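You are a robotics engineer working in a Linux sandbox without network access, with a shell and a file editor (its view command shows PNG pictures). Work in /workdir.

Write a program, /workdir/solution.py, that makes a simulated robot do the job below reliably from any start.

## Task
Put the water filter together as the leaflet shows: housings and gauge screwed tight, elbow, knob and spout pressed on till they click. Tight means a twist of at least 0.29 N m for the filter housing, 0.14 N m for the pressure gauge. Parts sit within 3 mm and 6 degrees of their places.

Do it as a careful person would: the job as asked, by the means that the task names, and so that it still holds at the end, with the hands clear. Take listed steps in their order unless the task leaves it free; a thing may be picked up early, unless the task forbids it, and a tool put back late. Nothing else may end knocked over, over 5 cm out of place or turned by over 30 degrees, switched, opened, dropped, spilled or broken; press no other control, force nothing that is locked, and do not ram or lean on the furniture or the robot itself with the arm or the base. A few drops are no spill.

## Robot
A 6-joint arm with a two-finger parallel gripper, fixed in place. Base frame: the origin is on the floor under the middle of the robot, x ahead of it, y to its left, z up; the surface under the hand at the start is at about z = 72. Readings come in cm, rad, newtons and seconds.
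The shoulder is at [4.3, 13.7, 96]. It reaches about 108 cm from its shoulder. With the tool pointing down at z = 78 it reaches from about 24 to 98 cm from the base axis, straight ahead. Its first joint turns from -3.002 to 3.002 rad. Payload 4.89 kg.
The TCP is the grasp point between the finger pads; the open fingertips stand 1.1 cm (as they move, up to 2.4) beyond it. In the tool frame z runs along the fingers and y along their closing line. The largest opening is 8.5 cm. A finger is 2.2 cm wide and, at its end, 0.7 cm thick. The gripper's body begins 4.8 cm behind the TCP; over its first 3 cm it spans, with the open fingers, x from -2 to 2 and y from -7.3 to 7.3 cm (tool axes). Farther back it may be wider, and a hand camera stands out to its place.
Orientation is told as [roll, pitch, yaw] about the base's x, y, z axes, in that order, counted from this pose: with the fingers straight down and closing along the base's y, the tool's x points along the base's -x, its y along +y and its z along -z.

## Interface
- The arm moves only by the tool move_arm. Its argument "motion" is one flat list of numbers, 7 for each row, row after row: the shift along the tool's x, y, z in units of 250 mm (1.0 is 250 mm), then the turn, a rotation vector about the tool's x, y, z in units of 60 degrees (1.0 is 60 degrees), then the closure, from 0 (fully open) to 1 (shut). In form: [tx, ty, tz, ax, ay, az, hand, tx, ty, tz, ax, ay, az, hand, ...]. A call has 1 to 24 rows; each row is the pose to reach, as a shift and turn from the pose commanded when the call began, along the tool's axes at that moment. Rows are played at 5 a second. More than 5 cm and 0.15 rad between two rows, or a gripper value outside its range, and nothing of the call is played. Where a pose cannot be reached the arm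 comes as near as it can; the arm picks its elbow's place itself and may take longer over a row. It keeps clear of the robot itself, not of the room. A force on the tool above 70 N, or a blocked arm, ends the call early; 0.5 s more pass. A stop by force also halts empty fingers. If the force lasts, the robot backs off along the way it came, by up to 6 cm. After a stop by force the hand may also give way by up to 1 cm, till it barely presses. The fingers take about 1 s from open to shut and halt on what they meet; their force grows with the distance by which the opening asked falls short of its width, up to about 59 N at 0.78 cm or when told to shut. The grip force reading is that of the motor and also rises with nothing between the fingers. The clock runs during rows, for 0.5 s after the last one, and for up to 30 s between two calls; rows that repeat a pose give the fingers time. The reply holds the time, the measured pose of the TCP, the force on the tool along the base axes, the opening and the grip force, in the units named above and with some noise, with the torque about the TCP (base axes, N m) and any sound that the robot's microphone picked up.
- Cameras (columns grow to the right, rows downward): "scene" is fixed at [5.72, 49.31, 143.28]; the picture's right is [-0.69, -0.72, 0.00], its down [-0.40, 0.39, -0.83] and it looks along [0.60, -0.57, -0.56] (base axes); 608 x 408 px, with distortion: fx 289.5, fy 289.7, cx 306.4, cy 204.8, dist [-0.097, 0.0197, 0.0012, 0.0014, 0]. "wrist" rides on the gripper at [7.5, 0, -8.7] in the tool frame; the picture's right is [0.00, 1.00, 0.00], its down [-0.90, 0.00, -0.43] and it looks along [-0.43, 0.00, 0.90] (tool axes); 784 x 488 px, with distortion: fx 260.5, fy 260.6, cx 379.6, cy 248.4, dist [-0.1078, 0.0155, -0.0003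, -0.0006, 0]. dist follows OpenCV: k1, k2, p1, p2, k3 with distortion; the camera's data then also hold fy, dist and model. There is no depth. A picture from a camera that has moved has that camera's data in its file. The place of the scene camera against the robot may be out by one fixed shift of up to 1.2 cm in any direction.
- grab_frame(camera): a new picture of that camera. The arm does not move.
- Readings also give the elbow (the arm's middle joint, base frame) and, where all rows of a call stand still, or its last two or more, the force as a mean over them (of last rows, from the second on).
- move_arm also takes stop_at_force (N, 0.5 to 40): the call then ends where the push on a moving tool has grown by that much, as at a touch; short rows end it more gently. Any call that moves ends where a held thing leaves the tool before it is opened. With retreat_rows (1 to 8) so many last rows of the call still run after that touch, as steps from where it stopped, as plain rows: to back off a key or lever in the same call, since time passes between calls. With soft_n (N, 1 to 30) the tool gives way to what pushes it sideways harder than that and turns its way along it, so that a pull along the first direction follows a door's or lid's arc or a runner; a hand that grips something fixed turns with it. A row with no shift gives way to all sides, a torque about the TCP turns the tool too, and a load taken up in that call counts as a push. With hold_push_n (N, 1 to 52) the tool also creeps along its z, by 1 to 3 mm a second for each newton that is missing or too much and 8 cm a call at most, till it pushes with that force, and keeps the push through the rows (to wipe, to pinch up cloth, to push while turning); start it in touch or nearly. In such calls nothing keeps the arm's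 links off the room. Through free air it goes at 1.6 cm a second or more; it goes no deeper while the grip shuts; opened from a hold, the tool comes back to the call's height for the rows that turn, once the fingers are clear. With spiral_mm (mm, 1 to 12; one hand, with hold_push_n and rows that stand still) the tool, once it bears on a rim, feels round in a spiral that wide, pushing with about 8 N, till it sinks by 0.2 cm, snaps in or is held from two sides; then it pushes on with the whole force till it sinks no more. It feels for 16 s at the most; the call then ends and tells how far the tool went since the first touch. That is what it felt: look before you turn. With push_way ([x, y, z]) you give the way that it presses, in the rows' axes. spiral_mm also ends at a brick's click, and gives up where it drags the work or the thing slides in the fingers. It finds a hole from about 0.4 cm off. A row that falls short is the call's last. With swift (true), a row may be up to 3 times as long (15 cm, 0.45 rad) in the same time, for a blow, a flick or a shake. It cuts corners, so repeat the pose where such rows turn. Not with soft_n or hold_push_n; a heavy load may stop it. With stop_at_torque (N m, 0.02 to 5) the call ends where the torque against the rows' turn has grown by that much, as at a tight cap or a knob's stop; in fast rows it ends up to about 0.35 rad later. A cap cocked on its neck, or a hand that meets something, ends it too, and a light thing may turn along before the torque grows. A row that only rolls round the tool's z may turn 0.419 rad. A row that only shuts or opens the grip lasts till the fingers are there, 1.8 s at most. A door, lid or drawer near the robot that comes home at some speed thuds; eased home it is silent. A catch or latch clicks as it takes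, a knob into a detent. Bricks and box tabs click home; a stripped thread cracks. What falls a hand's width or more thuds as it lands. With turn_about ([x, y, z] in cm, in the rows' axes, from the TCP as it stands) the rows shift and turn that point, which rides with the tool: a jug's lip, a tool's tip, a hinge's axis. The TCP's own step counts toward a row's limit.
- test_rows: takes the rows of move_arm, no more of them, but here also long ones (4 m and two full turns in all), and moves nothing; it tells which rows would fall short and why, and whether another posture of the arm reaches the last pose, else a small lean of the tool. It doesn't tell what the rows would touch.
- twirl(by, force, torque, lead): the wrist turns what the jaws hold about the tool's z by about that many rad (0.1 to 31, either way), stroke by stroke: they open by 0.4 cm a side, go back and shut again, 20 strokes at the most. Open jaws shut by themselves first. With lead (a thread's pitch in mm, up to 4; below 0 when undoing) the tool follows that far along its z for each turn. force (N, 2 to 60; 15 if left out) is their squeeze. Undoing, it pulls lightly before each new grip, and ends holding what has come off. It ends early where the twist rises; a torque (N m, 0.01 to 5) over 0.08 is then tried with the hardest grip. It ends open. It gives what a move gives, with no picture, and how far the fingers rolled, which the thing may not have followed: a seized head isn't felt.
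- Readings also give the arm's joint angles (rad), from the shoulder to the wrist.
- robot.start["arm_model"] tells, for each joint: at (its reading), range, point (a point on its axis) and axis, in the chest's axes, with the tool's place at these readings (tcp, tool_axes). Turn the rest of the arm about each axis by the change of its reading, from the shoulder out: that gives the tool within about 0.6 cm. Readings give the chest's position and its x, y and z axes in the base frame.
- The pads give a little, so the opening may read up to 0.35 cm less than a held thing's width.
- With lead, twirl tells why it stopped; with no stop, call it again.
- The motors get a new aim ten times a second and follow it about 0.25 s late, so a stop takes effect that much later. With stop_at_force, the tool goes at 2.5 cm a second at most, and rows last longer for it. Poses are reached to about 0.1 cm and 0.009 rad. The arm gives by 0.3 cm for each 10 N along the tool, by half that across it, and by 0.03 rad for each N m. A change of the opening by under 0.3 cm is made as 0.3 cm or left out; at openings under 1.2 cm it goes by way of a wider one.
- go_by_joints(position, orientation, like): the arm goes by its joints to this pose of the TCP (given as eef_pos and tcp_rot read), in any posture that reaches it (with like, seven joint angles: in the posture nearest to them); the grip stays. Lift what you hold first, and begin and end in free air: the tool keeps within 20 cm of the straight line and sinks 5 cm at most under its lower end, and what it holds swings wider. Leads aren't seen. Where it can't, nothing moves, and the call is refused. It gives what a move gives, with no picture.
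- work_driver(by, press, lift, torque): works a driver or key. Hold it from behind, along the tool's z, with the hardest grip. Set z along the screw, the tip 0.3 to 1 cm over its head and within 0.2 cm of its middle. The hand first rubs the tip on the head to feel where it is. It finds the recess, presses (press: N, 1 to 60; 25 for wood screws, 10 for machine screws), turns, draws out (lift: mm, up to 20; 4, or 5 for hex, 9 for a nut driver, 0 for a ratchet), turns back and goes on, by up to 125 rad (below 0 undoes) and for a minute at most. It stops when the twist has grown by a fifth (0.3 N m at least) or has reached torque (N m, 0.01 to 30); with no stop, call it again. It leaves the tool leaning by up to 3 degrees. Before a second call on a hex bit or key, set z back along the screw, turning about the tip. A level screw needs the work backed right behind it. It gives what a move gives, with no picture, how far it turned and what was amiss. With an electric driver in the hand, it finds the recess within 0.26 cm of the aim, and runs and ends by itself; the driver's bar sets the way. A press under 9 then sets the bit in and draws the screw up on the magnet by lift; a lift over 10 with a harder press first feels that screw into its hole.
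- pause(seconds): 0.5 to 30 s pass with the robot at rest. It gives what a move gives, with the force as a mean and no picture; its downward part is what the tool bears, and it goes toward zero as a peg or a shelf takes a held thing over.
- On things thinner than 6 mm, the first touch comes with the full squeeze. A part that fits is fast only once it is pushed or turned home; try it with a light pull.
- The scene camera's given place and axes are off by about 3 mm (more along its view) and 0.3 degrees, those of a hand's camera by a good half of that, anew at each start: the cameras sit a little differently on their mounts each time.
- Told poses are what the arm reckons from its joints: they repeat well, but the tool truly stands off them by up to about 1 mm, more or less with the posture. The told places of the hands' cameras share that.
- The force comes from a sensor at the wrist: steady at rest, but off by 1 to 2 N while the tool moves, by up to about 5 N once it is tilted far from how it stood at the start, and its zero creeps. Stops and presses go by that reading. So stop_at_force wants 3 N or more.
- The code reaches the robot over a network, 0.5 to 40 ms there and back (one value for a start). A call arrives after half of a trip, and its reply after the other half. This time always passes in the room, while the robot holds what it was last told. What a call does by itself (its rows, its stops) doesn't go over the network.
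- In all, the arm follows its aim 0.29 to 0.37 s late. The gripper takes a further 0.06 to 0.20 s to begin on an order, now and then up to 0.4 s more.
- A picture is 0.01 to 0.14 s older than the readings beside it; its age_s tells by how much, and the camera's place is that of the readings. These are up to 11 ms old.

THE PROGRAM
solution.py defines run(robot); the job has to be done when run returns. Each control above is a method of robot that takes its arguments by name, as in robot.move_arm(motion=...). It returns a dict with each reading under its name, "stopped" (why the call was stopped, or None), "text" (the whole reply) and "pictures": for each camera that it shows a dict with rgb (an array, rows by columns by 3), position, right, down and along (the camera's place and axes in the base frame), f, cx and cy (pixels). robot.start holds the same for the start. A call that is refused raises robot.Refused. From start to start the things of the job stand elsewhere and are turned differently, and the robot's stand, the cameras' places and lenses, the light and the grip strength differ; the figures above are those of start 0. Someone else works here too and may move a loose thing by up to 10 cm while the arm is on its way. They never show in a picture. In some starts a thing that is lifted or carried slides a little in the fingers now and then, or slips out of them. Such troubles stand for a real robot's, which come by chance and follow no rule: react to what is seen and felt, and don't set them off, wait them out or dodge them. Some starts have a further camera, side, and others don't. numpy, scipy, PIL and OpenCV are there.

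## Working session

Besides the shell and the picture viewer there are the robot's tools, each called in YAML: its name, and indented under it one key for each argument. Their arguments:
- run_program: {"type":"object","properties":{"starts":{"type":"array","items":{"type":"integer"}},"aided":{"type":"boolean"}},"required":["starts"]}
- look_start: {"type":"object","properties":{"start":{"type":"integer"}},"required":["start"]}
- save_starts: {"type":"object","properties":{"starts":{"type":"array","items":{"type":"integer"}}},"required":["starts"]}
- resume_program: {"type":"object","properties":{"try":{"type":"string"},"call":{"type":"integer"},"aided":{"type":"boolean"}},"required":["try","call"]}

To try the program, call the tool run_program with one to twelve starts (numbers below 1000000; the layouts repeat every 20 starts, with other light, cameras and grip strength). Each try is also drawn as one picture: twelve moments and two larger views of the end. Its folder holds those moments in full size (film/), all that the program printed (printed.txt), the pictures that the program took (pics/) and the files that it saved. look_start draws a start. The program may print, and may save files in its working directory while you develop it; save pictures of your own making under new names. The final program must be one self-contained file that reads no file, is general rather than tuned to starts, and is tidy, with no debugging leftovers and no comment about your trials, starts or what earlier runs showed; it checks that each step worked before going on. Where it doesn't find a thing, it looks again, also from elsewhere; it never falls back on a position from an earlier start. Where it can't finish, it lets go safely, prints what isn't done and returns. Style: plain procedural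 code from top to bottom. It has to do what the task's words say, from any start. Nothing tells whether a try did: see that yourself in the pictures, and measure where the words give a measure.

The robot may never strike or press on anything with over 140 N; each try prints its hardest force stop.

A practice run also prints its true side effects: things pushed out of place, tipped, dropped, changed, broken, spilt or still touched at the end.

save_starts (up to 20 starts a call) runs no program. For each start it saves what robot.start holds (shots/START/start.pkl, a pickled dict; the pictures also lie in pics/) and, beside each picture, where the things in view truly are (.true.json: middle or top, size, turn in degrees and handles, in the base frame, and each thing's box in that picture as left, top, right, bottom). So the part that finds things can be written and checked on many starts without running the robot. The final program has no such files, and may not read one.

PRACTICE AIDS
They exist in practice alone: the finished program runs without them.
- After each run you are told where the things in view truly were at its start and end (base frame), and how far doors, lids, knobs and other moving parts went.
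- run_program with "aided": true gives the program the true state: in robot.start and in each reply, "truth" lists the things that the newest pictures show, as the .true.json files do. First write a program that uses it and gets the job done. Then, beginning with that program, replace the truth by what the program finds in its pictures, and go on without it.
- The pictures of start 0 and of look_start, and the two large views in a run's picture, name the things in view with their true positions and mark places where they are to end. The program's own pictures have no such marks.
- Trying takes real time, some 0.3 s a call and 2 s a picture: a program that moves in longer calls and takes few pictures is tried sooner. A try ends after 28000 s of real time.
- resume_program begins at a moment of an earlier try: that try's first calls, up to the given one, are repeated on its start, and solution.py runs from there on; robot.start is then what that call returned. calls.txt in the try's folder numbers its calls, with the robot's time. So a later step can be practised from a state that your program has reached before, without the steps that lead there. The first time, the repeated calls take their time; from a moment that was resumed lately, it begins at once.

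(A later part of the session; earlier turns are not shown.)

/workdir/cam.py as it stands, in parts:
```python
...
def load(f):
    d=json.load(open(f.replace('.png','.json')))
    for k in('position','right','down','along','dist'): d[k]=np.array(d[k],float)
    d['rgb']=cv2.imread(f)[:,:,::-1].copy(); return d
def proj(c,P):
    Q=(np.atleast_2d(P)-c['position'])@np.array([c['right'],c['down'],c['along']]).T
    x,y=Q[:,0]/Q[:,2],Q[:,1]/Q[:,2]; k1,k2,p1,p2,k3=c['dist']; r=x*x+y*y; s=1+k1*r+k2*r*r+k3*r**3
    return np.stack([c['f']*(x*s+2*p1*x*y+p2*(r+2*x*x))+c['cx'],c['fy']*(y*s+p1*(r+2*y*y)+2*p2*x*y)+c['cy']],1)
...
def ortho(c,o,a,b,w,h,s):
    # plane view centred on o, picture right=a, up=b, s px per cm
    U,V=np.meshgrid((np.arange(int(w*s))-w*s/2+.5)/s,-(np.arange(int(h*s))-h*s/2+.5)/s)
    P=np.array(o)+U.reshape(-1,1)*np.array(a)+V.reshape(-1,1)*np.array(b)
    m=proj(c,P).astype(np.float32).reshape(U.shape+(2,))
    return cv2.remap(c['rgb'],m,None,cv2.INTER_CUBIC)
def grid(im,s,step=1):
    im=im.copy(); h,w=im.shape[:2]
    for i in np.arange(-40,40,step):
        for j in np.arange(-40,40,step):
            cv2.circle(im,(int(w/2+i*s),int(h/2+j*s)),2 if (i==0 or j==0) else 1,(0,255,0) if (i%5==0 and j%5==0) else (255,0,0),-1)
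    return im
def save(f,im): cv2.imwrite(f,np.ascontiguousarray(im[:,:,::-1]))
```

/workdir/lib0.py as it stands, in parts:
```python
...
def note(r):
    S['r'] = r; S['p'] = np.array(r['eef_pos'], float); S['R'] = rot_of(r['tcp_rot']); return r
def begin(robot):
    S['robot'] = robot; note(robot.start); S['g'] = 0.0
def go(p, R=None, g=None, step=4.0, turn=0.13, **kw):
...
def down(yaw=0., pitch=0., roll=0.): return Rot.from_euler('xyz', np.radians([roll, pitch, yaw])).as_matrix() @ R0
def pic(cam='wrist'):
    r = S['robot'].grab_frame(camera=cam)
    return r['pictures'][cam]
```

View /workdir/v/a.png

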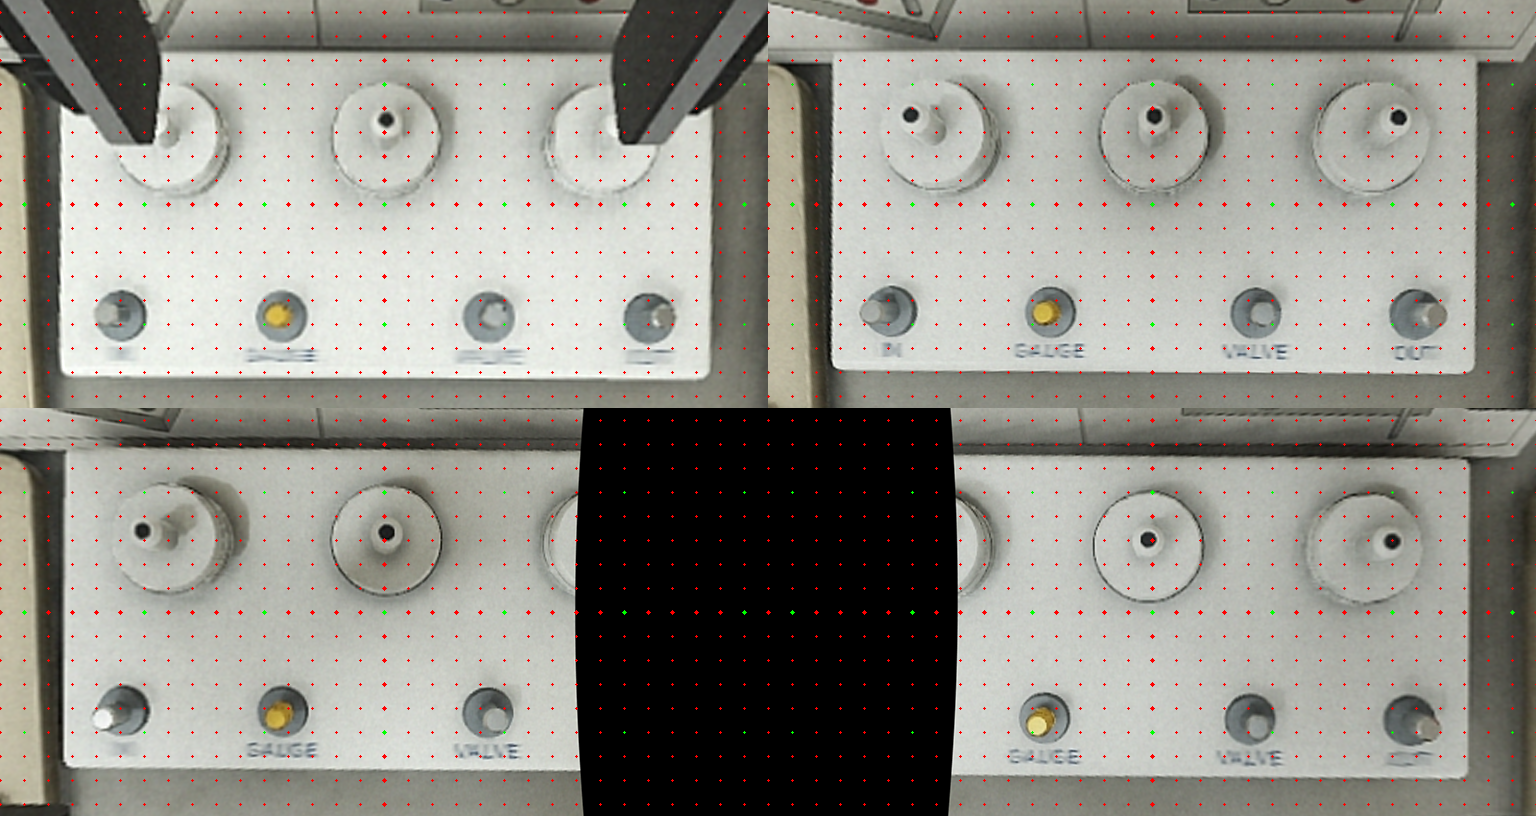

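View /workdir/v/b.png

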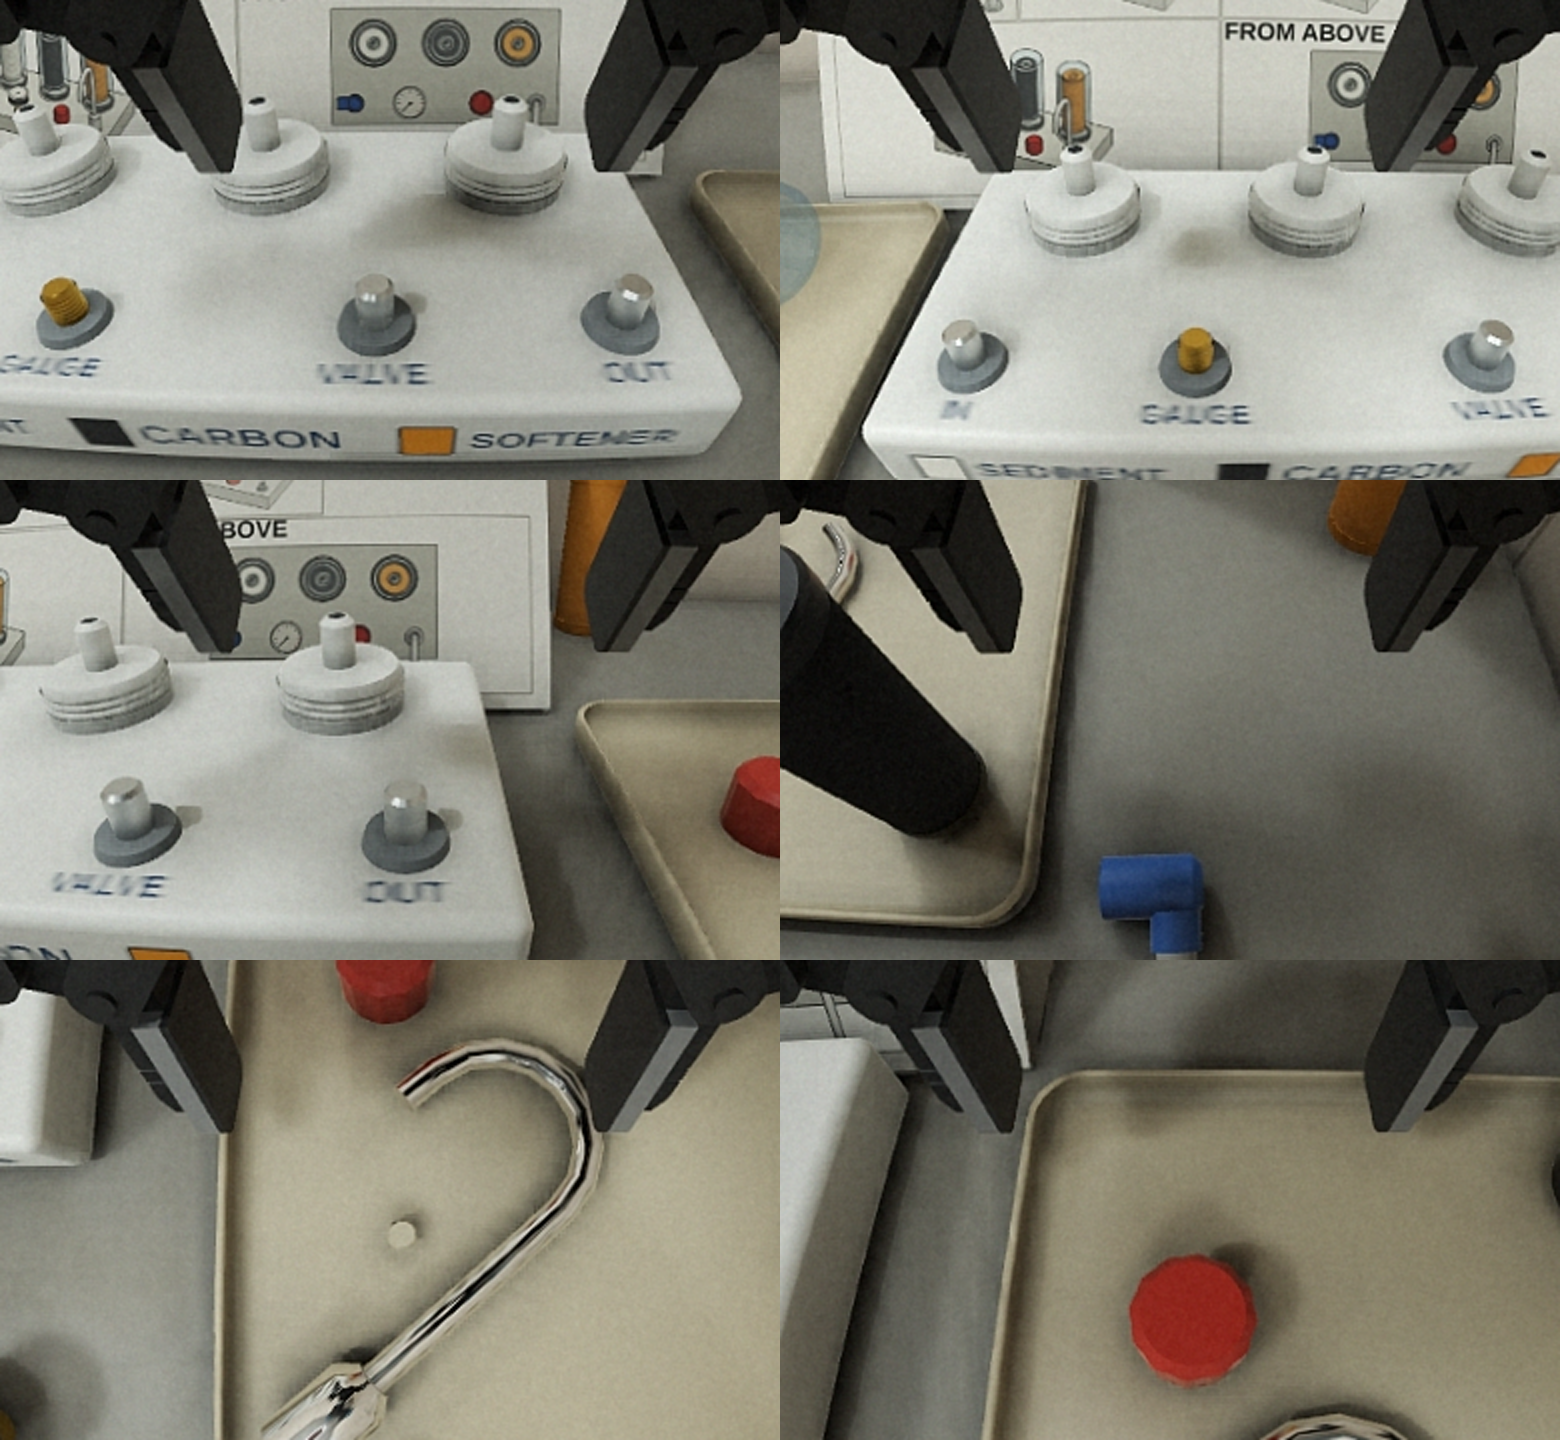

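```bash
cd /workdir; cat > fit0.py <<'EOF'
from cam import *
from scipy.optimize import least_squares
from scipy.spatial.transform import Rotation as Rot
from scipy.ndimage import map_coordinates, gaussian_filter1d
Z=np.array([0,0,1.])
def unit(v): return v/np.linalg.norm(v,axis=-1,keepdims=True)
def basis(a):
    e=unit(np.cross(a,[1,0,0] if abs(a[0])<.8 else [0,1,0])); return e,np.cross(a,e)
def adjusted(c,m):
    A=np.array([c['right'],c['down'],c['along']]); d=dict(c)
    d['position']=c['position']+m[:3]@A
    d['right'],d['down'],d['along']=Rot.from_rotvec(np.array(m[3:6])).as_matrix().T@A
    return d
def edge_offsets(F,uv,n,rng,sig=0.8):
    t=np.arange(-rng-2,rng+2.01,.25)
    P=uv[:,None]+t[None,:,None]*n[:,None]
    pr=map_coordinates(F,[P[...,1],P[...,0]],order=1,mode='nearest')
    g=-gaussian_filter1d(pr,sig*4,axis=1,order=1,mode='nearest')*4
    g[:,:8]=-1e9; g[:,-8:]=-1e9
    i=g.argmax(1); k=np.arange(len(i))
    a,b,c=g[k,i-1],g[k,i],g[k,i+1]
    ok=(a>-1e8)&(c>-1e8)
    return t[i]+np.where(ok,.125*(a-c)/np.minimum(a-2*b+c,-1e-9),0), np.where(ok,b,0)
EOF
cat > base_geo.py <<'EOF'
from fit0 import *
import glob
fs=sorted(glob.glob('runs/003_start2/pics/*wrist.png'))[1:8]+sorted(glob.glob('runs/002_start2/pics/*wrist.png'))[1:7]
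cs=[load(f) for f in fs]
Fs=[-cv2.cvtColor(c['rgb'],cv2.COLOR_RGB2GRAY).astype(float) for c in cs]
names='x y yaw un vn zs rh u1 u2 vp zb zf rf'.split()
g0=np.array([71.8,9.4,0,8.8,2.8,78.8,.35,11.2,4.4,-4.6,75,75.3,1.05])
ph=np.linspace(0,2*np.pi,24,endpoint=False); N=np.c_[np.cos(ph),np.sin(ph),0*ph]
def pts(g,top):
    x,y,yaw,un,vn,zs,rh,u1,u2,vp,zb,zf,rf=g
    R=Rot.from_euler('z',yaw).as_matrix(); o=np.array([x,y,0]); out=[]
    for u in(-un,0,un): out.append(o+R@[vn,u,zs]+rh*N)
    for u in(-u1,-u2,u2,u1): out.append(o+R@[vp,u,0]+rf*N)
    P=np.vstack(out); P[72:,2]=np.where(top[72:],zf,zb); return P
NN=np.tile(N,(7,1))
x=np.r_[g0,np.zeros(6)]
for rng in (5,4,3,2,1.5,1.5):
    obs=[]
    for c,F in zip(cs,Fs):
        c2=adjusted(c,x[13:]); P=pts(x[:13],np.ones(168,bool)); top=((c2['position']-P)*NN).sum(1)<0
        P=pts(x[:13],top); uv=proj(c2,P); T=unit(proj(c2,P+.01*np.cross(Z,NN))-uv); n=np.c_[T[:,1],-T[:,0]]
        n*=np.sign(((proj(c2,P+.01*NN)-uv)*n).sum(1))[:,None]
        o,s=edge_offsets(F,uv,n,rng); ok=(s>8)&(uv[:,0]>5)&(uv[:,0]<779)&(uv[:,1]>5)&(uv[:,1]<400)
        obs.append((c,top,uv+o[:,None]*n,n,ok))
    def res(x):
        return np.concatenate([(((proj(adjusted(c,x[13:]),pts(x[:13],top))-e)*n).sum(1))[ok] for c,top,e,n,ok in obs]+[[(x[9]+4.6+x[4]-2.8)*100]])
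    r=least_squares(res,x,loss='cauchy',f_scale=.3,x_scale='jac'); x=r.x
    print(rng,len(r.fun),np.median(abs(r.fun)).round(3))
print(dict(zip(names,x[:13].round(3).tolist())),x[13:16].round(3),np.degrees(x[16:]).round(3))
np.save('mount2.npy',x[13:])
for c,top,e,n,ok in obs:
    d=(((proj(adjusted(c,x[13:]),pts(x[:13],top))-e)*n).sum(1))[ok]; nn=n[ok]; k=abs(d)<.7
    print(ok.sum(),np.linalg.lstsq(nn[k],d[k],rcond=None)[0].round(2),np.median(abs(d)).round(2))
EOF
python3 base_geo.py
```

```text
5 1336 0.298
4 1789 0.172
3 1782 0.17
2 1754 0.164
1.5 1722 0.155
1.5 1712 0.153
{'x': 71.86, 'y': 9.444, 'yaw': -0.006, 'un': 8.799, 'vn': 2.695, 'zs': 78.795, 'rh': 0.278, 'u1': 11.202, 'u2': 4.396, 'vp': -4.495, 'zb': 75.469, 'zf': 75.521, 'rf': 1.091} [ 0.09   0.374 -0.423] [0.084 0.107 0.045]
133 [-0.16  0.08] 0.13
162 [-0.15 -0.06] 0.15
116 [0.05 0.08] 0.13
117 [ 0.07 -0.04] 0.1
145 [-0.03 -0.12] 0.21
147 [-0.19 -0.23] 0.27
134 [0.09 0.15] 0.2
168 [ 0.12 -0.12] 0.17
75 [-0.04  0.08] 0.08
78 [-0.07  0.21] 0.15
162 [ 0.17 -0.06] 0.16
157 [0.01 0.12] 0.12
117 [0.24 0.  ] 0.17
```

```bash
cd /workdir; cat > t1.py <<'EOF'
from fit0 import *
import glob
m=np.load('mount2.npy')
cs=[adjusted(load(f),m) for f in sorted(glob.glob('runs/003_start2/pics/*wrist.png'))[1:]]
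def facing(c,o,w,h,s,step=.5):
    d=np.array(o)-c['position']; d[2]=0; d=unit(d)
    return grid(ortho(c,o,np.cross(d,Z),Z,w,h,s),s,step)
R=Rot.from_euler('z',-.006).as_matrix(); o=np.array([71.86,9.444,0])
a=facing(cs[6],o+R@[2.7,-8.8,77],6.5,6.5,60)
b=facing(cs[6],o+R@[-4.5,-11.2,76],3.25,3.25,120,.5)
c=facing(cs[4],o+R@[-4.5,4.4,76],3.25,3.25,120,.5)
d=facing(cs[10],[55.7,-.6,74],6.5,6.5,60)
e=grid(ortho(cs[7],[82.7,-31.4,73],[1,0,0],[0,1,0],6.5,6.5,60),60,.5)
f=grid(ortho(cs[9],[70.7,-14.1,74.8],[1,0,0],[0,1,0],6.5,6.5,60),60,.5)
t=np.radians(-38); ex=np.array([np.cos(t),np.sin(t),0]); ey=np.cross(Z,ex)
g=grid(ortho(cs[8],[62.7,-15,73.4],ex,ey,15.6,15.6,50),50,1)
t=np.radians(152); ex=np.array([np.cos(t),np.sin(t),0]); ey=np.cross(Z,ex)
h=grid(ortho(cs[11],[54.3,14.9,74.8],ey,-ex,15.6,7.8,50),50,1)
save('v/a.png',np.vstack([np.hstack([a,b,c,d]),np.hstack([np.vstack([np.hstack([e,f]),h]),g])]))
EOF
python3 t1.py
```

```text
(no output)
```

View /workdir/v/a.png

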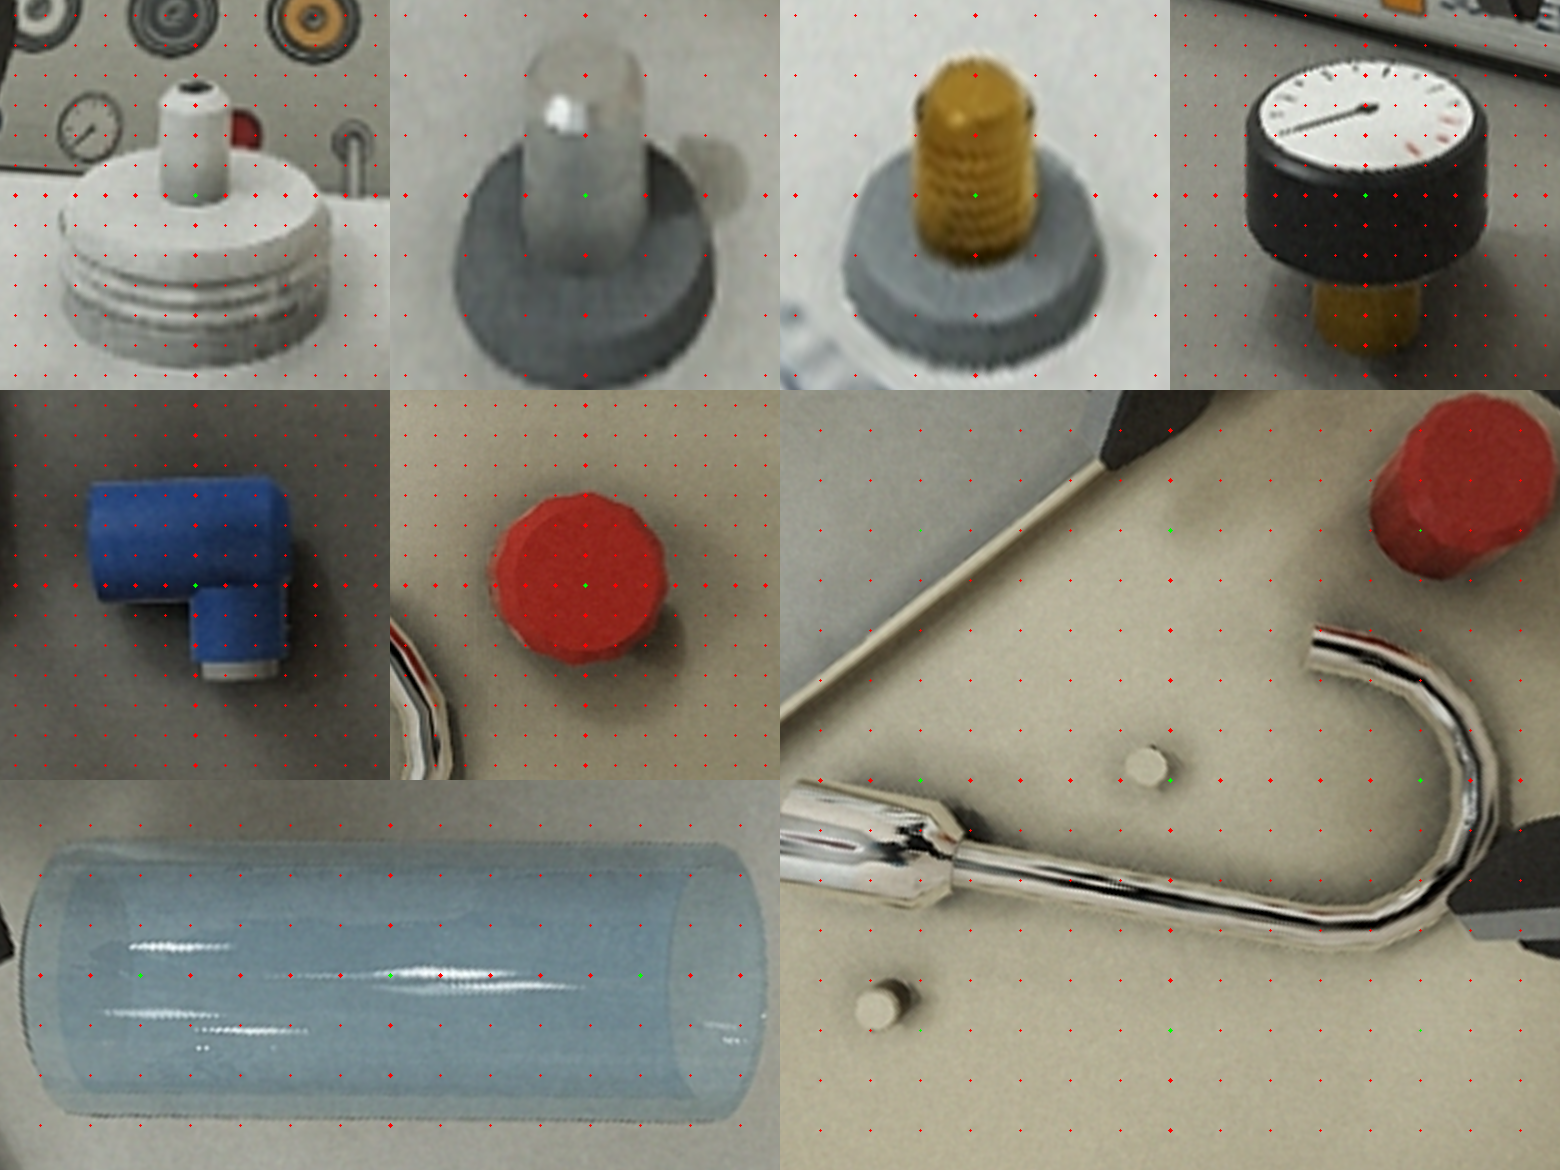

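```bash
cd /workdir
cat lib0.py > solution.py; cat >> solution.py <<'EOF'
def show(t,r):
    print(t, r['time'], r['eef_pos'], r['tcp_rot'], 'F',r['contact_force'], 'M',r['moment'], 'w',r['gripper_width'], r['finger_force'], r['stopped'], [l for l in r['text'].split('\n') if l.split(':')[0] not in ('time','eef_pos','tcp_rot','contact_force','moment','gripper_width','finger_force','joint angles','elbow','chest position','chest axes',"joints allow a turn about the tool's z of")])
def run(robot):
    begin(robot)
    show('go',go([40,0,90]))
    show('pause',note(robot.pause(seconds=1)))
    show('pause',note(robot.pause(seconds=1)))
    show('go',go([40,0,90],down()))
    show('go',go([40,0,90],down()))
    for g in (0,.2,.3,.5,.7,.8,.9,1):
        show('g%s'%g,go([40,0,76],down(),g=g))
        show(' touch',go([40,0,72],down(),stop_at_force=4,step=.2))
        show(' rest',note(robot.move_arm(motion=[0,0,0,0,0,0,g]*2)))
        show(' up1',note(robot.move_arm(motion=[0,0,-.04,0,0,0,g])))
        if g in(0,.3,.5,.7,1): pic()
    go([40,0,90],down(),g=0)
    r=note(robot.twirl(by=1.0,force=5)); show('twirl',r); print(r['joint angles'])
    r=note(robot.twirl(by=6.0,force=5,lead=2)); show('twirl',r); print(r['joint angles'])
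    print(robot.test_rows(motion=[-2.6,0,0,0,0,0,0]))
EOF
```

```text
(no output)
```

run_program:
  starts: [2]
  aided: true

```text
start 2: the program ran to its end; ended at 65 s after 46 calls; force stops 0; side effects: none; picture: runs/004_start2/film.png
truly, at the start (base frame, cm): filter base middle [71.8, 9.4, 75.4], turned -90.0 degrees; housing seal middle [59.0, 43.9, 73.6], turned -88.0 degrees; sediment cartridge middle [58.2, -37.4, 77.2], turned 45.0 degrees; housing seal middle [59.3, 36.8, 73.6], turned -88.0 degrees; carbon cartridge middle [74.6, -27.3, 77.8], turned -170.0 degrees; housing seal middle [59.5, 29.7, 73.6], turned -88.0 degrees; softener cartridge middle [92.5, -13.9, 77.2], turned -165.0 degrees; filter housing middle [74.7, 37.7, 75.4], turned -119.0 degrees; filter housing middle [67.3, 37.1, 79.0], turned -88.0 degrees; filter housing middle [54.3, 14.9, 74.8], turned 152.0 degrees; inlet elbow middle [82.7, -31.4, 72.9], turned 92.0 degrees; pressure gauge middle [55.7, -0.6, 73.7], turned -73.0 degrees; valve knob middle [70.7, -14.1, 73.7], turned -156.0 degrees; swan spout middle [62.7, -15.0, 73.4], turned -38.0 degrees; draining tray middle [63.7, -20.6, 72.9], turned -90.0 degrees; leaflet middle [89.2, 12.4, 85.3], turned -90.0 degrees
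truly, at the end (base frame, cm): filter base middle [71.8, 9.4, 75.4], turned -90.0 degrees; housing seal middle [59.0, 43.9, 73.6], turned -88.0 degrees; sediment cartridge middle [58.2, -37.4, 77.2], turned 45.0 degrees; housing seal middle [59.3, 36.8, 73.6], turned -88.0 degrees; carbon cartridge middle [74.6, -27.3, 77.8], turned -170.0 degrees; housing seal middle [59.5, 29.7, 73.6], turned -88.0 degrees; softener cartridge middle [92.5, -13.9, 77.2], turned -165.0 degrees; filter housing middle [74.7, 37.7, 75.4], turned -119.0 degrees; filter housing middle [67.3, 37.1, 79.0], turned -88.0 degrees; filter housing middle [54.3, 14.9, 74.8], turned 152.0 degrees; inlet elbow middle [82.7, -31.4, 72.9], turned 92.0 degrees; pressure gauge middle [55.7, -0.6, 73.7], turned -73.0 degrees; valve knob middle [70.7, -14.1, 73.7], turned -156.0 degrees; swan spout middle [62.7, -15.0, 73.4], turned -38.0 degrees; draining tray middle [63.7, -20.6, 72.9], turned -90.0 degrees
are shut, and hold nothing']
[-0.403, -0.25, 0.0, 2.443, 2.192, 1.571, -0.403]
{'stopped': None, 'text': 'would fall short: row 1 (row 1: joint 3 at its end (1 is at the shoulder); short by 8.4 cm and 0.0 rad; no clear posture reaches the last pose from here)', 'would fall short': 'row 1 (row 1: joint 3 at its end (1 is at the shoulder); short by 8.4 cm and 0.0 rad; no clear posture reaches the last pose from here)', 'truth': [{'name': 'filter base', 'centre': [71.8, 9.4, 75.4], 'size': [28.0, 14.0, 6.8], 'yaw': -90.0, 'tilt': 0, 'foot_top_z': [72.0, 78.8]}, {'name': 'housing seal', 'centre': [59.0, 43.9, 73.6], 'size': [5.8, 5.8, 0.5], 'yaw': -88.0, 'tilt': 0, 'foot_top_z': [73.4, 73.9]}, {'name': 'sediment cartridge', 'centre': [58.2, -37.4, 77.2], 'size': [3.9, 3.9, 10.5], 'yaw': 45.0, 'tilt': 0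, 'foot_top_z': [72.0, 82.5]}, {'name': 'housing seal', 'centre': [59.3, 36.8, 73.6], 'size': [5.8, 5.8, 0.5], 'yaw': -88.0, 'tilt': 0, 'foot_top_z': [73.4, 73.9]}, {'name': 'carbon cartridge', 'centre': [74.6, -27.3, 77.8], 'size': [3.9, 3.9, 10.5], 'yaw': -170.0, 'tilt': 0, 'foot_top_z': [72.6, 83.1]}, {'name': 'housing seal', 'centre': [59.5, 29.7, 73.6], 'size': [5.8, 5.8, 0.5], 'yaw': -88.0, 'tilt': 0, 'foot_top_z': [73.4, 73.9]}, {'name': 'softener cartridge', 'centre': [92.5, -13.9, 77.2], 'size': [3.9, 3.9, 10.5], 'yaw': -165.0, 'tilt': 0, 'foot_top_z': [72.0, 82.5]}, {'name': 'filter housing', 'centre': [74.7, 37.7, 75.4], 'size': [5.6, 5.6, 12.9], 'yaw': -119.0, 'tilt': 90, 'foot_top_z': [72.6, 78.2]}, {'name': 'filter housing', 'centre': [67.3, 37.1, 79.0], 'size': [5.6, 5.6, 12.9], 'yaw': -88.0, 'tilt': 0, 'foot_top_z': [72.6, 85.5]}, {'name': 'filter housing', 'centre': [54.3, 14.9, 74.8], 'size': [5.6, 5.6, 12.9], 'yaw': 152.0, 'tilt': 90, 'foot_top_z': [72.0, 77.6]}, {'name': 'inlet elbow', 'centre': [82.7, -31.4, 72.9], 'size': [3.3, 2.0, 3.2], 'yaw': 92.0, 'tilt': 90, 'foot_top_z': [71.8, 74.1]}, {'name': 'pressure gauge', 'centre': [55.7, -0.6, 73.7], 'size': [4.0, 4.0, 3.4], 'yaw': -73.0, 'tilt': 0, 'foot_top_z': [72.0, 75.4]}, {'name': 'valve knob', 'centre': [70.7, -14.1, 73.7], 'size': [3.0, 3.0, 2.2], 'yaw': -156.0, 'tilt': 0, 'foot_top_z': [72.6, 74.8]}, {'name': 'swan spout', 'centre': [62.7, -15.0, 73.4], 'size': [2.2, 7.1, 13.8], 'yaw': -38.0, 'tilt': 93, 'foot_top_z': [71.9, 75.0]}, {'name': 'draining tray', 'centre': [63.7, -20.6, 72.9], 'size': [23.0, 30.0, 1.9], 'yaw': -90.0, 'tilt': 0, 'foot_top_z': [72.0, 73.9]}], 'pictures': {}}
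```

```bash
cd /workdir; head -46 runs/004_start2/printed.txt | cut -c1-330 | grep -v "^{"
```

```text
go 1.9 [40.05, 0.02, 89.95] [0.0, -0.002, 0.0] F [-0.5, 0.5, 0.8] M [-0.06, -0.09, 0.02] w 8.51 0.1 None []
pause 3.4 [40.06, 0.02, 89.95] [0.0, 0.0, 0.0] F [-0.4, 0.4, 0.7] M [-0.05, -0.08, 0.02] w 8.51 0.1 None ['mean force: [-0.42, 0.34, 0.67]']
pause 4.9 [40.06, 0.02, 89.95] [0.0, 0.0, 0.0] F [-0.6, 0.5, 0.9] M [-0.05, -0.11, 0.01] w 8.51 0.0 None ['mean force: [-0.46, 0.36, 0.65]']
go 5.8 [39.93, -0.01, 90.02] [0.0, 0.0, 0.0] F [-1.2, 0.3, 0.9] M [-0.04, -0.16, 0.02] w 8.51 0.0 None []
go 6.6 [40.02, -0.04, 90.03] [0.0, 0.0, 0.0] F [-1.1, 0.0, 0.7] M [-0.01, -0.15, 0.01] w 8.51 0.1 None []
g0 8.1 [39.98, 0.03, 75.93] [0.0, 0.002, 0.0] F [-0.1, 0.1, 0.3] M [-0.02, -0.03, 0.02] w 8.51 0.1 None []
 touch 12.0 [40.02, 0.02, 73.06] [0.0, 0.0, 0.0] F [-0.5, 0.2, 1.3] M [-0.1, -0.07, 0.03] w 8.51 0.2 stopped in row 17: the force on the tool changed by as much as was asked; the commanded pose now lies on the row's line, as far along as the tool got ["stopped in row 17: the force on the tool changed by as much as was asked; the
 rest 13.1 [40.02, 0.03, 73.06] [0.0, 0.0, 0.0] F [-0.4, 0.1, 1.0] M [-0.04, -0.03, 0.02] w 8.51 0.1 None ['mean force: [-0.31, 0.3, 1.35]']
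 up1 13.9 [40.0, 0.03, 74.08] [0.0, 0.0, 0.0] F [0.0, 0.0, 0.4] M [-0.01, 0.01, 0.02] w 8.51 0.0 None []
g0.2 15.4 [40.02, 0.02, 75.95] [0.0, 0.0, 0.0] F [-0.5, 0.0, -0.3] M [-0.01, -0.05, -0.01] w 6.84 0.0 None []
 touch 18.8 [40.07, 0.01, 73.7] [0.0, 0.0, 0.0] F [-0.7, 0.4, 0.6] M [-0.08, -0.1, 0.01] w 6.84 0.1 stopped in row 14: the force on the tool changed by as much as was asked; the commanded pose now lies on the row's line, as far along as the tool got ["stopped in row 14: the force on the tool changed by as much as was asked; the 
 rest 19.8 [40.07, 0.01, 73.7] [0.0, 0.0, 0.0] F [-0.9, 0.3, 0.4] M [-0.07, -0.12, 0.02] w 6.84 0.2 None ['mean force: [-0.8, 0.42, 0.6]']
 up1 20.7 [40.04, 0.04, 74.62] [0.0, 0.0, 0.0] F [-0.3, -0.3, 0.3] M [0.06, -0.05, -0.01] w 6.84 0.1 None []
g0.3 22.2 [39.97, -0.07, 76.01] [0.0, 0.0, 0.0] F [-0.1, 0.7, 0.1] M [-0.1, -0.04, -0.01] w 5.93 0.1 None []
 touch 25.4 [40.05, -0.02, 73.88] [0.0, 0.0, 0.0] F [-0.5, 0.2, 1.5] M [-0.05, -0.09, 0.03] w 5.93 0.2 stopped in row 14: the force on the tool changed by as much as was asked; the commanded pose now lies on the row's line, as far along as the tool got ["stopped in row 14: the force on the tool changed by as much as was asked; t
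 rest 26.5 [40.05, -0.02, 73.88] [0.0, 0.0, 0.0] F [-1.0, 0.7, 1.0] M [-0.1, -0.1, 0.02] w 5.93 0.0 None ['mean force: [-0.73, 0.54, 1.23]']
 up1 27.3 [40.03, -0.03, 74.86] [0.0, -0.002, 0.0] F [-0.7, 0.3, 0.3] M [-0.05, -0.11, -0.01] w 5.93 0.0 None []
g0.5 28.8 [39.93, 0.01, 76.05] [0.0, 0.0, 0.0] F [0.3, 0.4, 0.3] M [-0.05, 0.05, -0.01] w 4.26 0.0 None []
 touch 31.7 [40.04, -0.01, 74.22] [0.0, 0.0, 0.0] F [-0.8, 0.0, 1.9] M [-0.02, 0.0, 0.03] w 4.26 0.1 stopped in row 12: the force on the tool changed by as much as was asked; the commanded pose now lies on the row's line, as far along as the tool got ["stopped in row 12: the force on the tool changed by as much as was asked; the
 rest 32.8 [40.05, -0.02, 74.22] [0.0, 0.0, 0.0] F [-0.8, 0.1, 0.8] M [-0.03, -0.09, 0.02] w 4.26 0.1 None ['mean force: [-0.45, 0.21, 0.77]']
 up1 33.6 [39.96, 0.01, 75.18] [0.0, -0.002, 0.0] F [-0.7, 1.3, 0.1] M [-0.17, -0.1, 0.0] w 4.26 0.2 None []
g0.7 35.2 [40.0, -0.01, 76.02] [0.0, -0.002, 0.0] F [-1.1, 0.5, 0.3] M [-0.1, -0.15, -0.02] w 2.51 0.2 None []
 touch 37.8 [40.05, -0.02, 74.37] [0.0, 0.0, 0.0] F [-0.2, 0.6, 0.0] M [-0.09, -0.03, 0.03] w 2.51 0.1 stopped in row 11: the force on the tool changed by as much as was asked; the commanded pose now lies on the row's line, as far along as the tool got ["stopped in row 11: the force on the tool changed by as much as was asked; t
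 rest 38.9 [40.04, -0.02, 74.38] [0.0, -0.002, 0.0] F [-0.2, 0.1, -0.2] M [-0.02, -0.03, 0.03] w 2.51 0.0 None ['mean force: [-0.38, 0.4, -0.15]']
 up1 39.8 [40.03, -0.01, 75.34] [0.0, 0.0, 0.0] F [-0.2, -0.4, 0.0] M [0.04, -0.03, -0.01] w 2.51 0.0 None []
g0.8 41.3 [40.03, 0.0, 76.0] [0.0, -0.002, 0.0] F [-0.7, 0.7, 0.5] M [-0.12, -0.07, 0.01] w 1.71 0.1 None []
 touch 44.0 [40.05, 0.0, 74.4] [0.0, 0.0, 0.0] F [-0.5, 0.2, 1.4] M [-0.04, -0.04, 0.01] w 1.71 0.0 stopped in row 11: the force on the tool changed by as much as was asked; the commanded pose now lies on the row's line, as far along as the tool got ["stopped in row 11: the force on the tool changed by as much as was asked; the 
 rest 45.1 [40.05, -0.01, 74.4] [0.0, -0.002, 0.0] F [-0.1, 0.1, 0.9] M [-0.03, 0.0, 0.02] w 1.71 0.0 None ['mean force: [-0.27, 0.13, 0.99]']
 up1 45.9 [39.95, 0.05, 75.38] [0.0, -0.002, 0.0] F [-0.5, 0.5, 0.2] M [-0.07, -0.05, 0.01] w 1.71 0.0 None []
g0.9 47.4 [39.99, -0.09, 76.0] [0.003, 0.007, 0.0] F [0.1, 0.0, 0.3] M [-0.02, 0.04, -0.01] w 0.87 0.1 None []
 touch 50.1 [40.07, -0.06, 74.43] [0.0, 0.0, 0.0] F [-0.4, -0.4, 1.1] M [0.07, -0.06, 0.02] w 0.87 0.1 stopped in row 11: the force on the tool changed by as much as was asked; the commanded pose now lies on the row's line, as far along as the tool got ["stopped in row 11: the force on the tool changed by as much as was asked; t
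 rest 51.1 [40.07, -0.06, 74.43] [0.0, 0.0, 0.0] F [-0.3, -0.5, 1.1] M [0.1, -0.03, 0.01] w 0.87 0.1 None ['mean force: [-0.27, -0.46, 0.97]']
 up1 52.0 [40.06, -0.05, 75.42] [0.0, 0.0, 0.0] F [-0.4, 0.1, 0.0] M [-0.01, -0.05, 0.01] w 0.87 0.0 None []
g1 53.5 [39.97, 0.0, 75.97] [0.0, 0.0, 0.0] F [0.0, -0.2, 0.3] M [0.03, 0.0, -0.01] w 0.0 50.2 None []
 touch 56.2 [40.01, -0.01, 74.4] [0.0, 0.0, 0.0] F [-0.7, 0.4, 2.3] M [-0.06, -0.11, 0.01] w 0.0 50.0 stopped in row 11: the force on the tool changed by as much as was asked; the commanded pose now lies on the row's line, as far along as the tool got ["stopped in row 11: the force on the tool changed by as much as was asked; th
 rest 57.3 [40.0, -0.01, 74.4] [0.0, 0.0, 0.0] F [-0.7, 0.4, 1.4] M [-0.07, -0.09, 0.02] w 0.0 50.3 None ['mean force: [-0.71, 0.41, 1.5]']
 up1 58.1 [40.0, -0.01, 75.34] [0.0, 0.0, 0.0] F [-0.8, 0.9, 0.1] M [-0.13, -0.13, 0.01] w 0.0 49.7 None []
twirl 63.0 [40.02, 0.04, 90.02] [0.002, 0.002, 0.0] F [-1.1, 0.1, 0.2] M [-0.04, -0.17, -0.01] w 0.0 50.2 the jaws are shut, and hold nothing ['mean force: [-1.22, 0.05, 0.12]', 'fingers rolled: 0.0', 'strokes: 0', 'stopped: the jaws are shut, and hold nothing']
[-0.403, -0.25, 0.0, 2.443, 2.192, 1.571, -0.403]
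twirl 65.1 [40.02, 0.04, 90.02] [0.002, 0.002, 0.0] F [-1.2, 0.1, 0.0] M [-0.04, -0.19, -0.01] w 0.0 49.6 the jaws are shut, and hold nothing ['mean force: [-1.2, 0.07, 0.08]', 'fingers rolled: 0.0', 'strokes: 0', 'stopped: the jaws are shut, and hold nothing']
[-0.403, -0.25, 0.0, 2.443, 2.192, 1.571, -0.403]
```

```bash
cd /workdir
cat > lib1.py <<'EOF'
import numpy as np, cv2
from scipy.spatial.transform import Rotation as Rot
R0 = np.diag([-1., 1., -1.]); Z=np.array([0,0,1.])
S = {}
STD=('time','eef_pos','tcp_rot','contact_force','moment','gripper_width','finger_force','joint angles','elbow','chest position','chest axes',"joints allow a turn about the tool's z of",'stopped','truth')
def show(t,r=None):
    r=r or S['r']
    print(t, r['eef_pos'], r['tcp_rot'], 'F',r['contact_force'], 'M',r['moment'], 'w',r['gripper_width'], r['finger_force'], (r['stopped'] or '')[:110], [l[:150] for l in r['text'].split('\n') if l.split(':')[0] not in STD and not l.startswith('stopped')] or '')
def rot_of(rpy): return Rot.from_euler('xyz', rpy).as_matrix() @ R0
def note(r):
    S['r'] = r; S['p'] = np.array(r['eef_pos'], float); S['R'] = rot_of(r['tcp_rot']); S['cp'],S['cR']=S['p'],S['R']; return r
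def begin(robot):
    S['robot'] = robot; note(robot.start); S['g'] = 1-robot.start['gripper_width']/8.51
    if robot.start['finger_force']>5: S['g']=1.
    S['g']=min(1,max(0,S['g']))
def go(p=None, R=None, w=None, step=4.0, turn=0.13, hold=0, **kw):
    R = S['cR'] if R is None else R
    p = S['cp'] if p is None else np.array(p,float)
    if w is not None: S['g'] = 1-w/8.5
    for _ in range(8):
        cp,cR=S['cp'],S['cR']
        d = cR.T @ (p - cp)
        v = Rot.from_matrix(cR.T @ R).as_rotvec()
        n = max(1, int(np.ceil(max(np.linalg.norm(d) / step, np.linalg.norm(v) / turn))))
        rows = []
        for i in list(range(1, n + 1)) + [n]*hold:
            rows += list(d * i / n / 25) + list(v * i / n / (np.pi / 3)) + [S['g']]
        r = note(S['robot'].move_arm(motion=[float(x) for x in rows[:24*7]], **kw))
        if r['stopped'] or 'hold_push_n' in kw or 'soft_n' in kw: break
        k=min(n,24)/n
        S['cp'],S['cR']=cp+cR@d*k,cR@Rot.from_rotvec(v*k).as_matrix()
        if n <= 24: break
    return r
def up(h,**kw): return go(S['cp']+Z*h,**kw)
def down(yaw=0., pitch=0., roll=0.): return Rot.from_euler('xyz', np.radians([roll, pitch, yaw])).as_matrix() @ R0
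def pic(cam='wrist'):
    r = S['robot'].grab_frame(camera=cam)
    return r['pictures'][cam]
def truth(name,near=None,fresh=False):
    r=S['robot'].grab_frame(camera='scene') if fresh else S['r']
    T=[t for t in r['truth'] if name in t['name']]
    if near is not None: T.sort(key=lambda t:np.linalg.norm(np.array(t['centre'][:2])-near[:2]))
    if T: print('   TRUE',T[0]['name'],T[0]['centre'],T[0]['yaw'],T[0]['tilt'],T[0]['foot_top_z'])
    return T[0] if T else None
def B(x,y,z): return np.array([71.86+x+.006*y,9.444+y-.006*x,z])
EOF
cat lib1.py > solution.py; cat >> solution.py <<'EOF'
def run(robot):
    begin(robot)
    for (x,y),ny,w in zip([(59.5,29.7),(59.3,36.8),(59.0,43.9)],(8.8,0,-8.8),(5.7,5.5,5.0)):
        go([x,y,95],down(),w=6.4); go([x,y,78]); show('dn',go([x,y,75.0],step=.5,stop_at_force=5))
        show('grip',go(w=w,hold=2)); up(3,step=1); pic(); show('lifted'); truth('seal',S['p'])
        up(14); go(B(2.7,ny,92)); go(B(2.7,ny,80.5)); truth('seal',S['p']); pic()
        show('place',go(B(2.7,ny,77),step=.3,stop_at_force=4)); truth('seal',S['p'])
        go(w=6.6,hold=1); up(12); truth('seal',S['p'])
    for (x,y,z),ny,n in zip([(58.2,-37.4,82.5),(74.6,-27.3,83.1),(92.5,-13.9,82.5)],(8.8,0,-8.8),('sed','carb','soft')):
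        up(100-S['p'][2]); go([x,y,100],down(),w=6); go([x,y,z+4]); show('dn',go([x,y,z-1],step=.5,stop_at_force=5))
        show('grip',go(w=3.7,hold=2)); up(3,step=1); pic(); show('lifted'); truth(n)
        up(100-S['p'][2]); go(B(-10,ny,100)); go(B(2.7,ny,100)); go(B(2.7,ny,89)); truth(n); pic()
        show('place',go(B(2.7,ny,86),step=.2,stop_at_force=5)); truth(n)
        go(w=6.,hold=1); up(12); truth(n)
    x,y,z=67.3,37.1,85.5
    go([x,y,100],w=7.5); go([x,y,z+4]); show('dn',go([x,y,z-1],step=.5,stop_at_force=5))
    show('grip',go(w=5.2,hold=2)); up(3,step=1); pic(); show('lifted'); truth('filter housing',S['p'])
    up(102-S['p'][2]); go(B(2.7,8.8,102)); pic();  go(B(2.7,8.8,91),step=1,stop_at_force=5); show('over'); pic()
    show('place',go(B(2.7,8.8,87),step=.2,stop_at_force=5)); truth('filter housing',S['p'])
    for i in range(4):
        show('twirl',note(robot.twirl(by=3.0,force=20,lead=4,torque=.4))); truth('filter housing',S['p']); truth('seal',S['p']); truth('base')
        if S['r']['stopped']: break
    pic()
EOF
```

```text
(no output)
```

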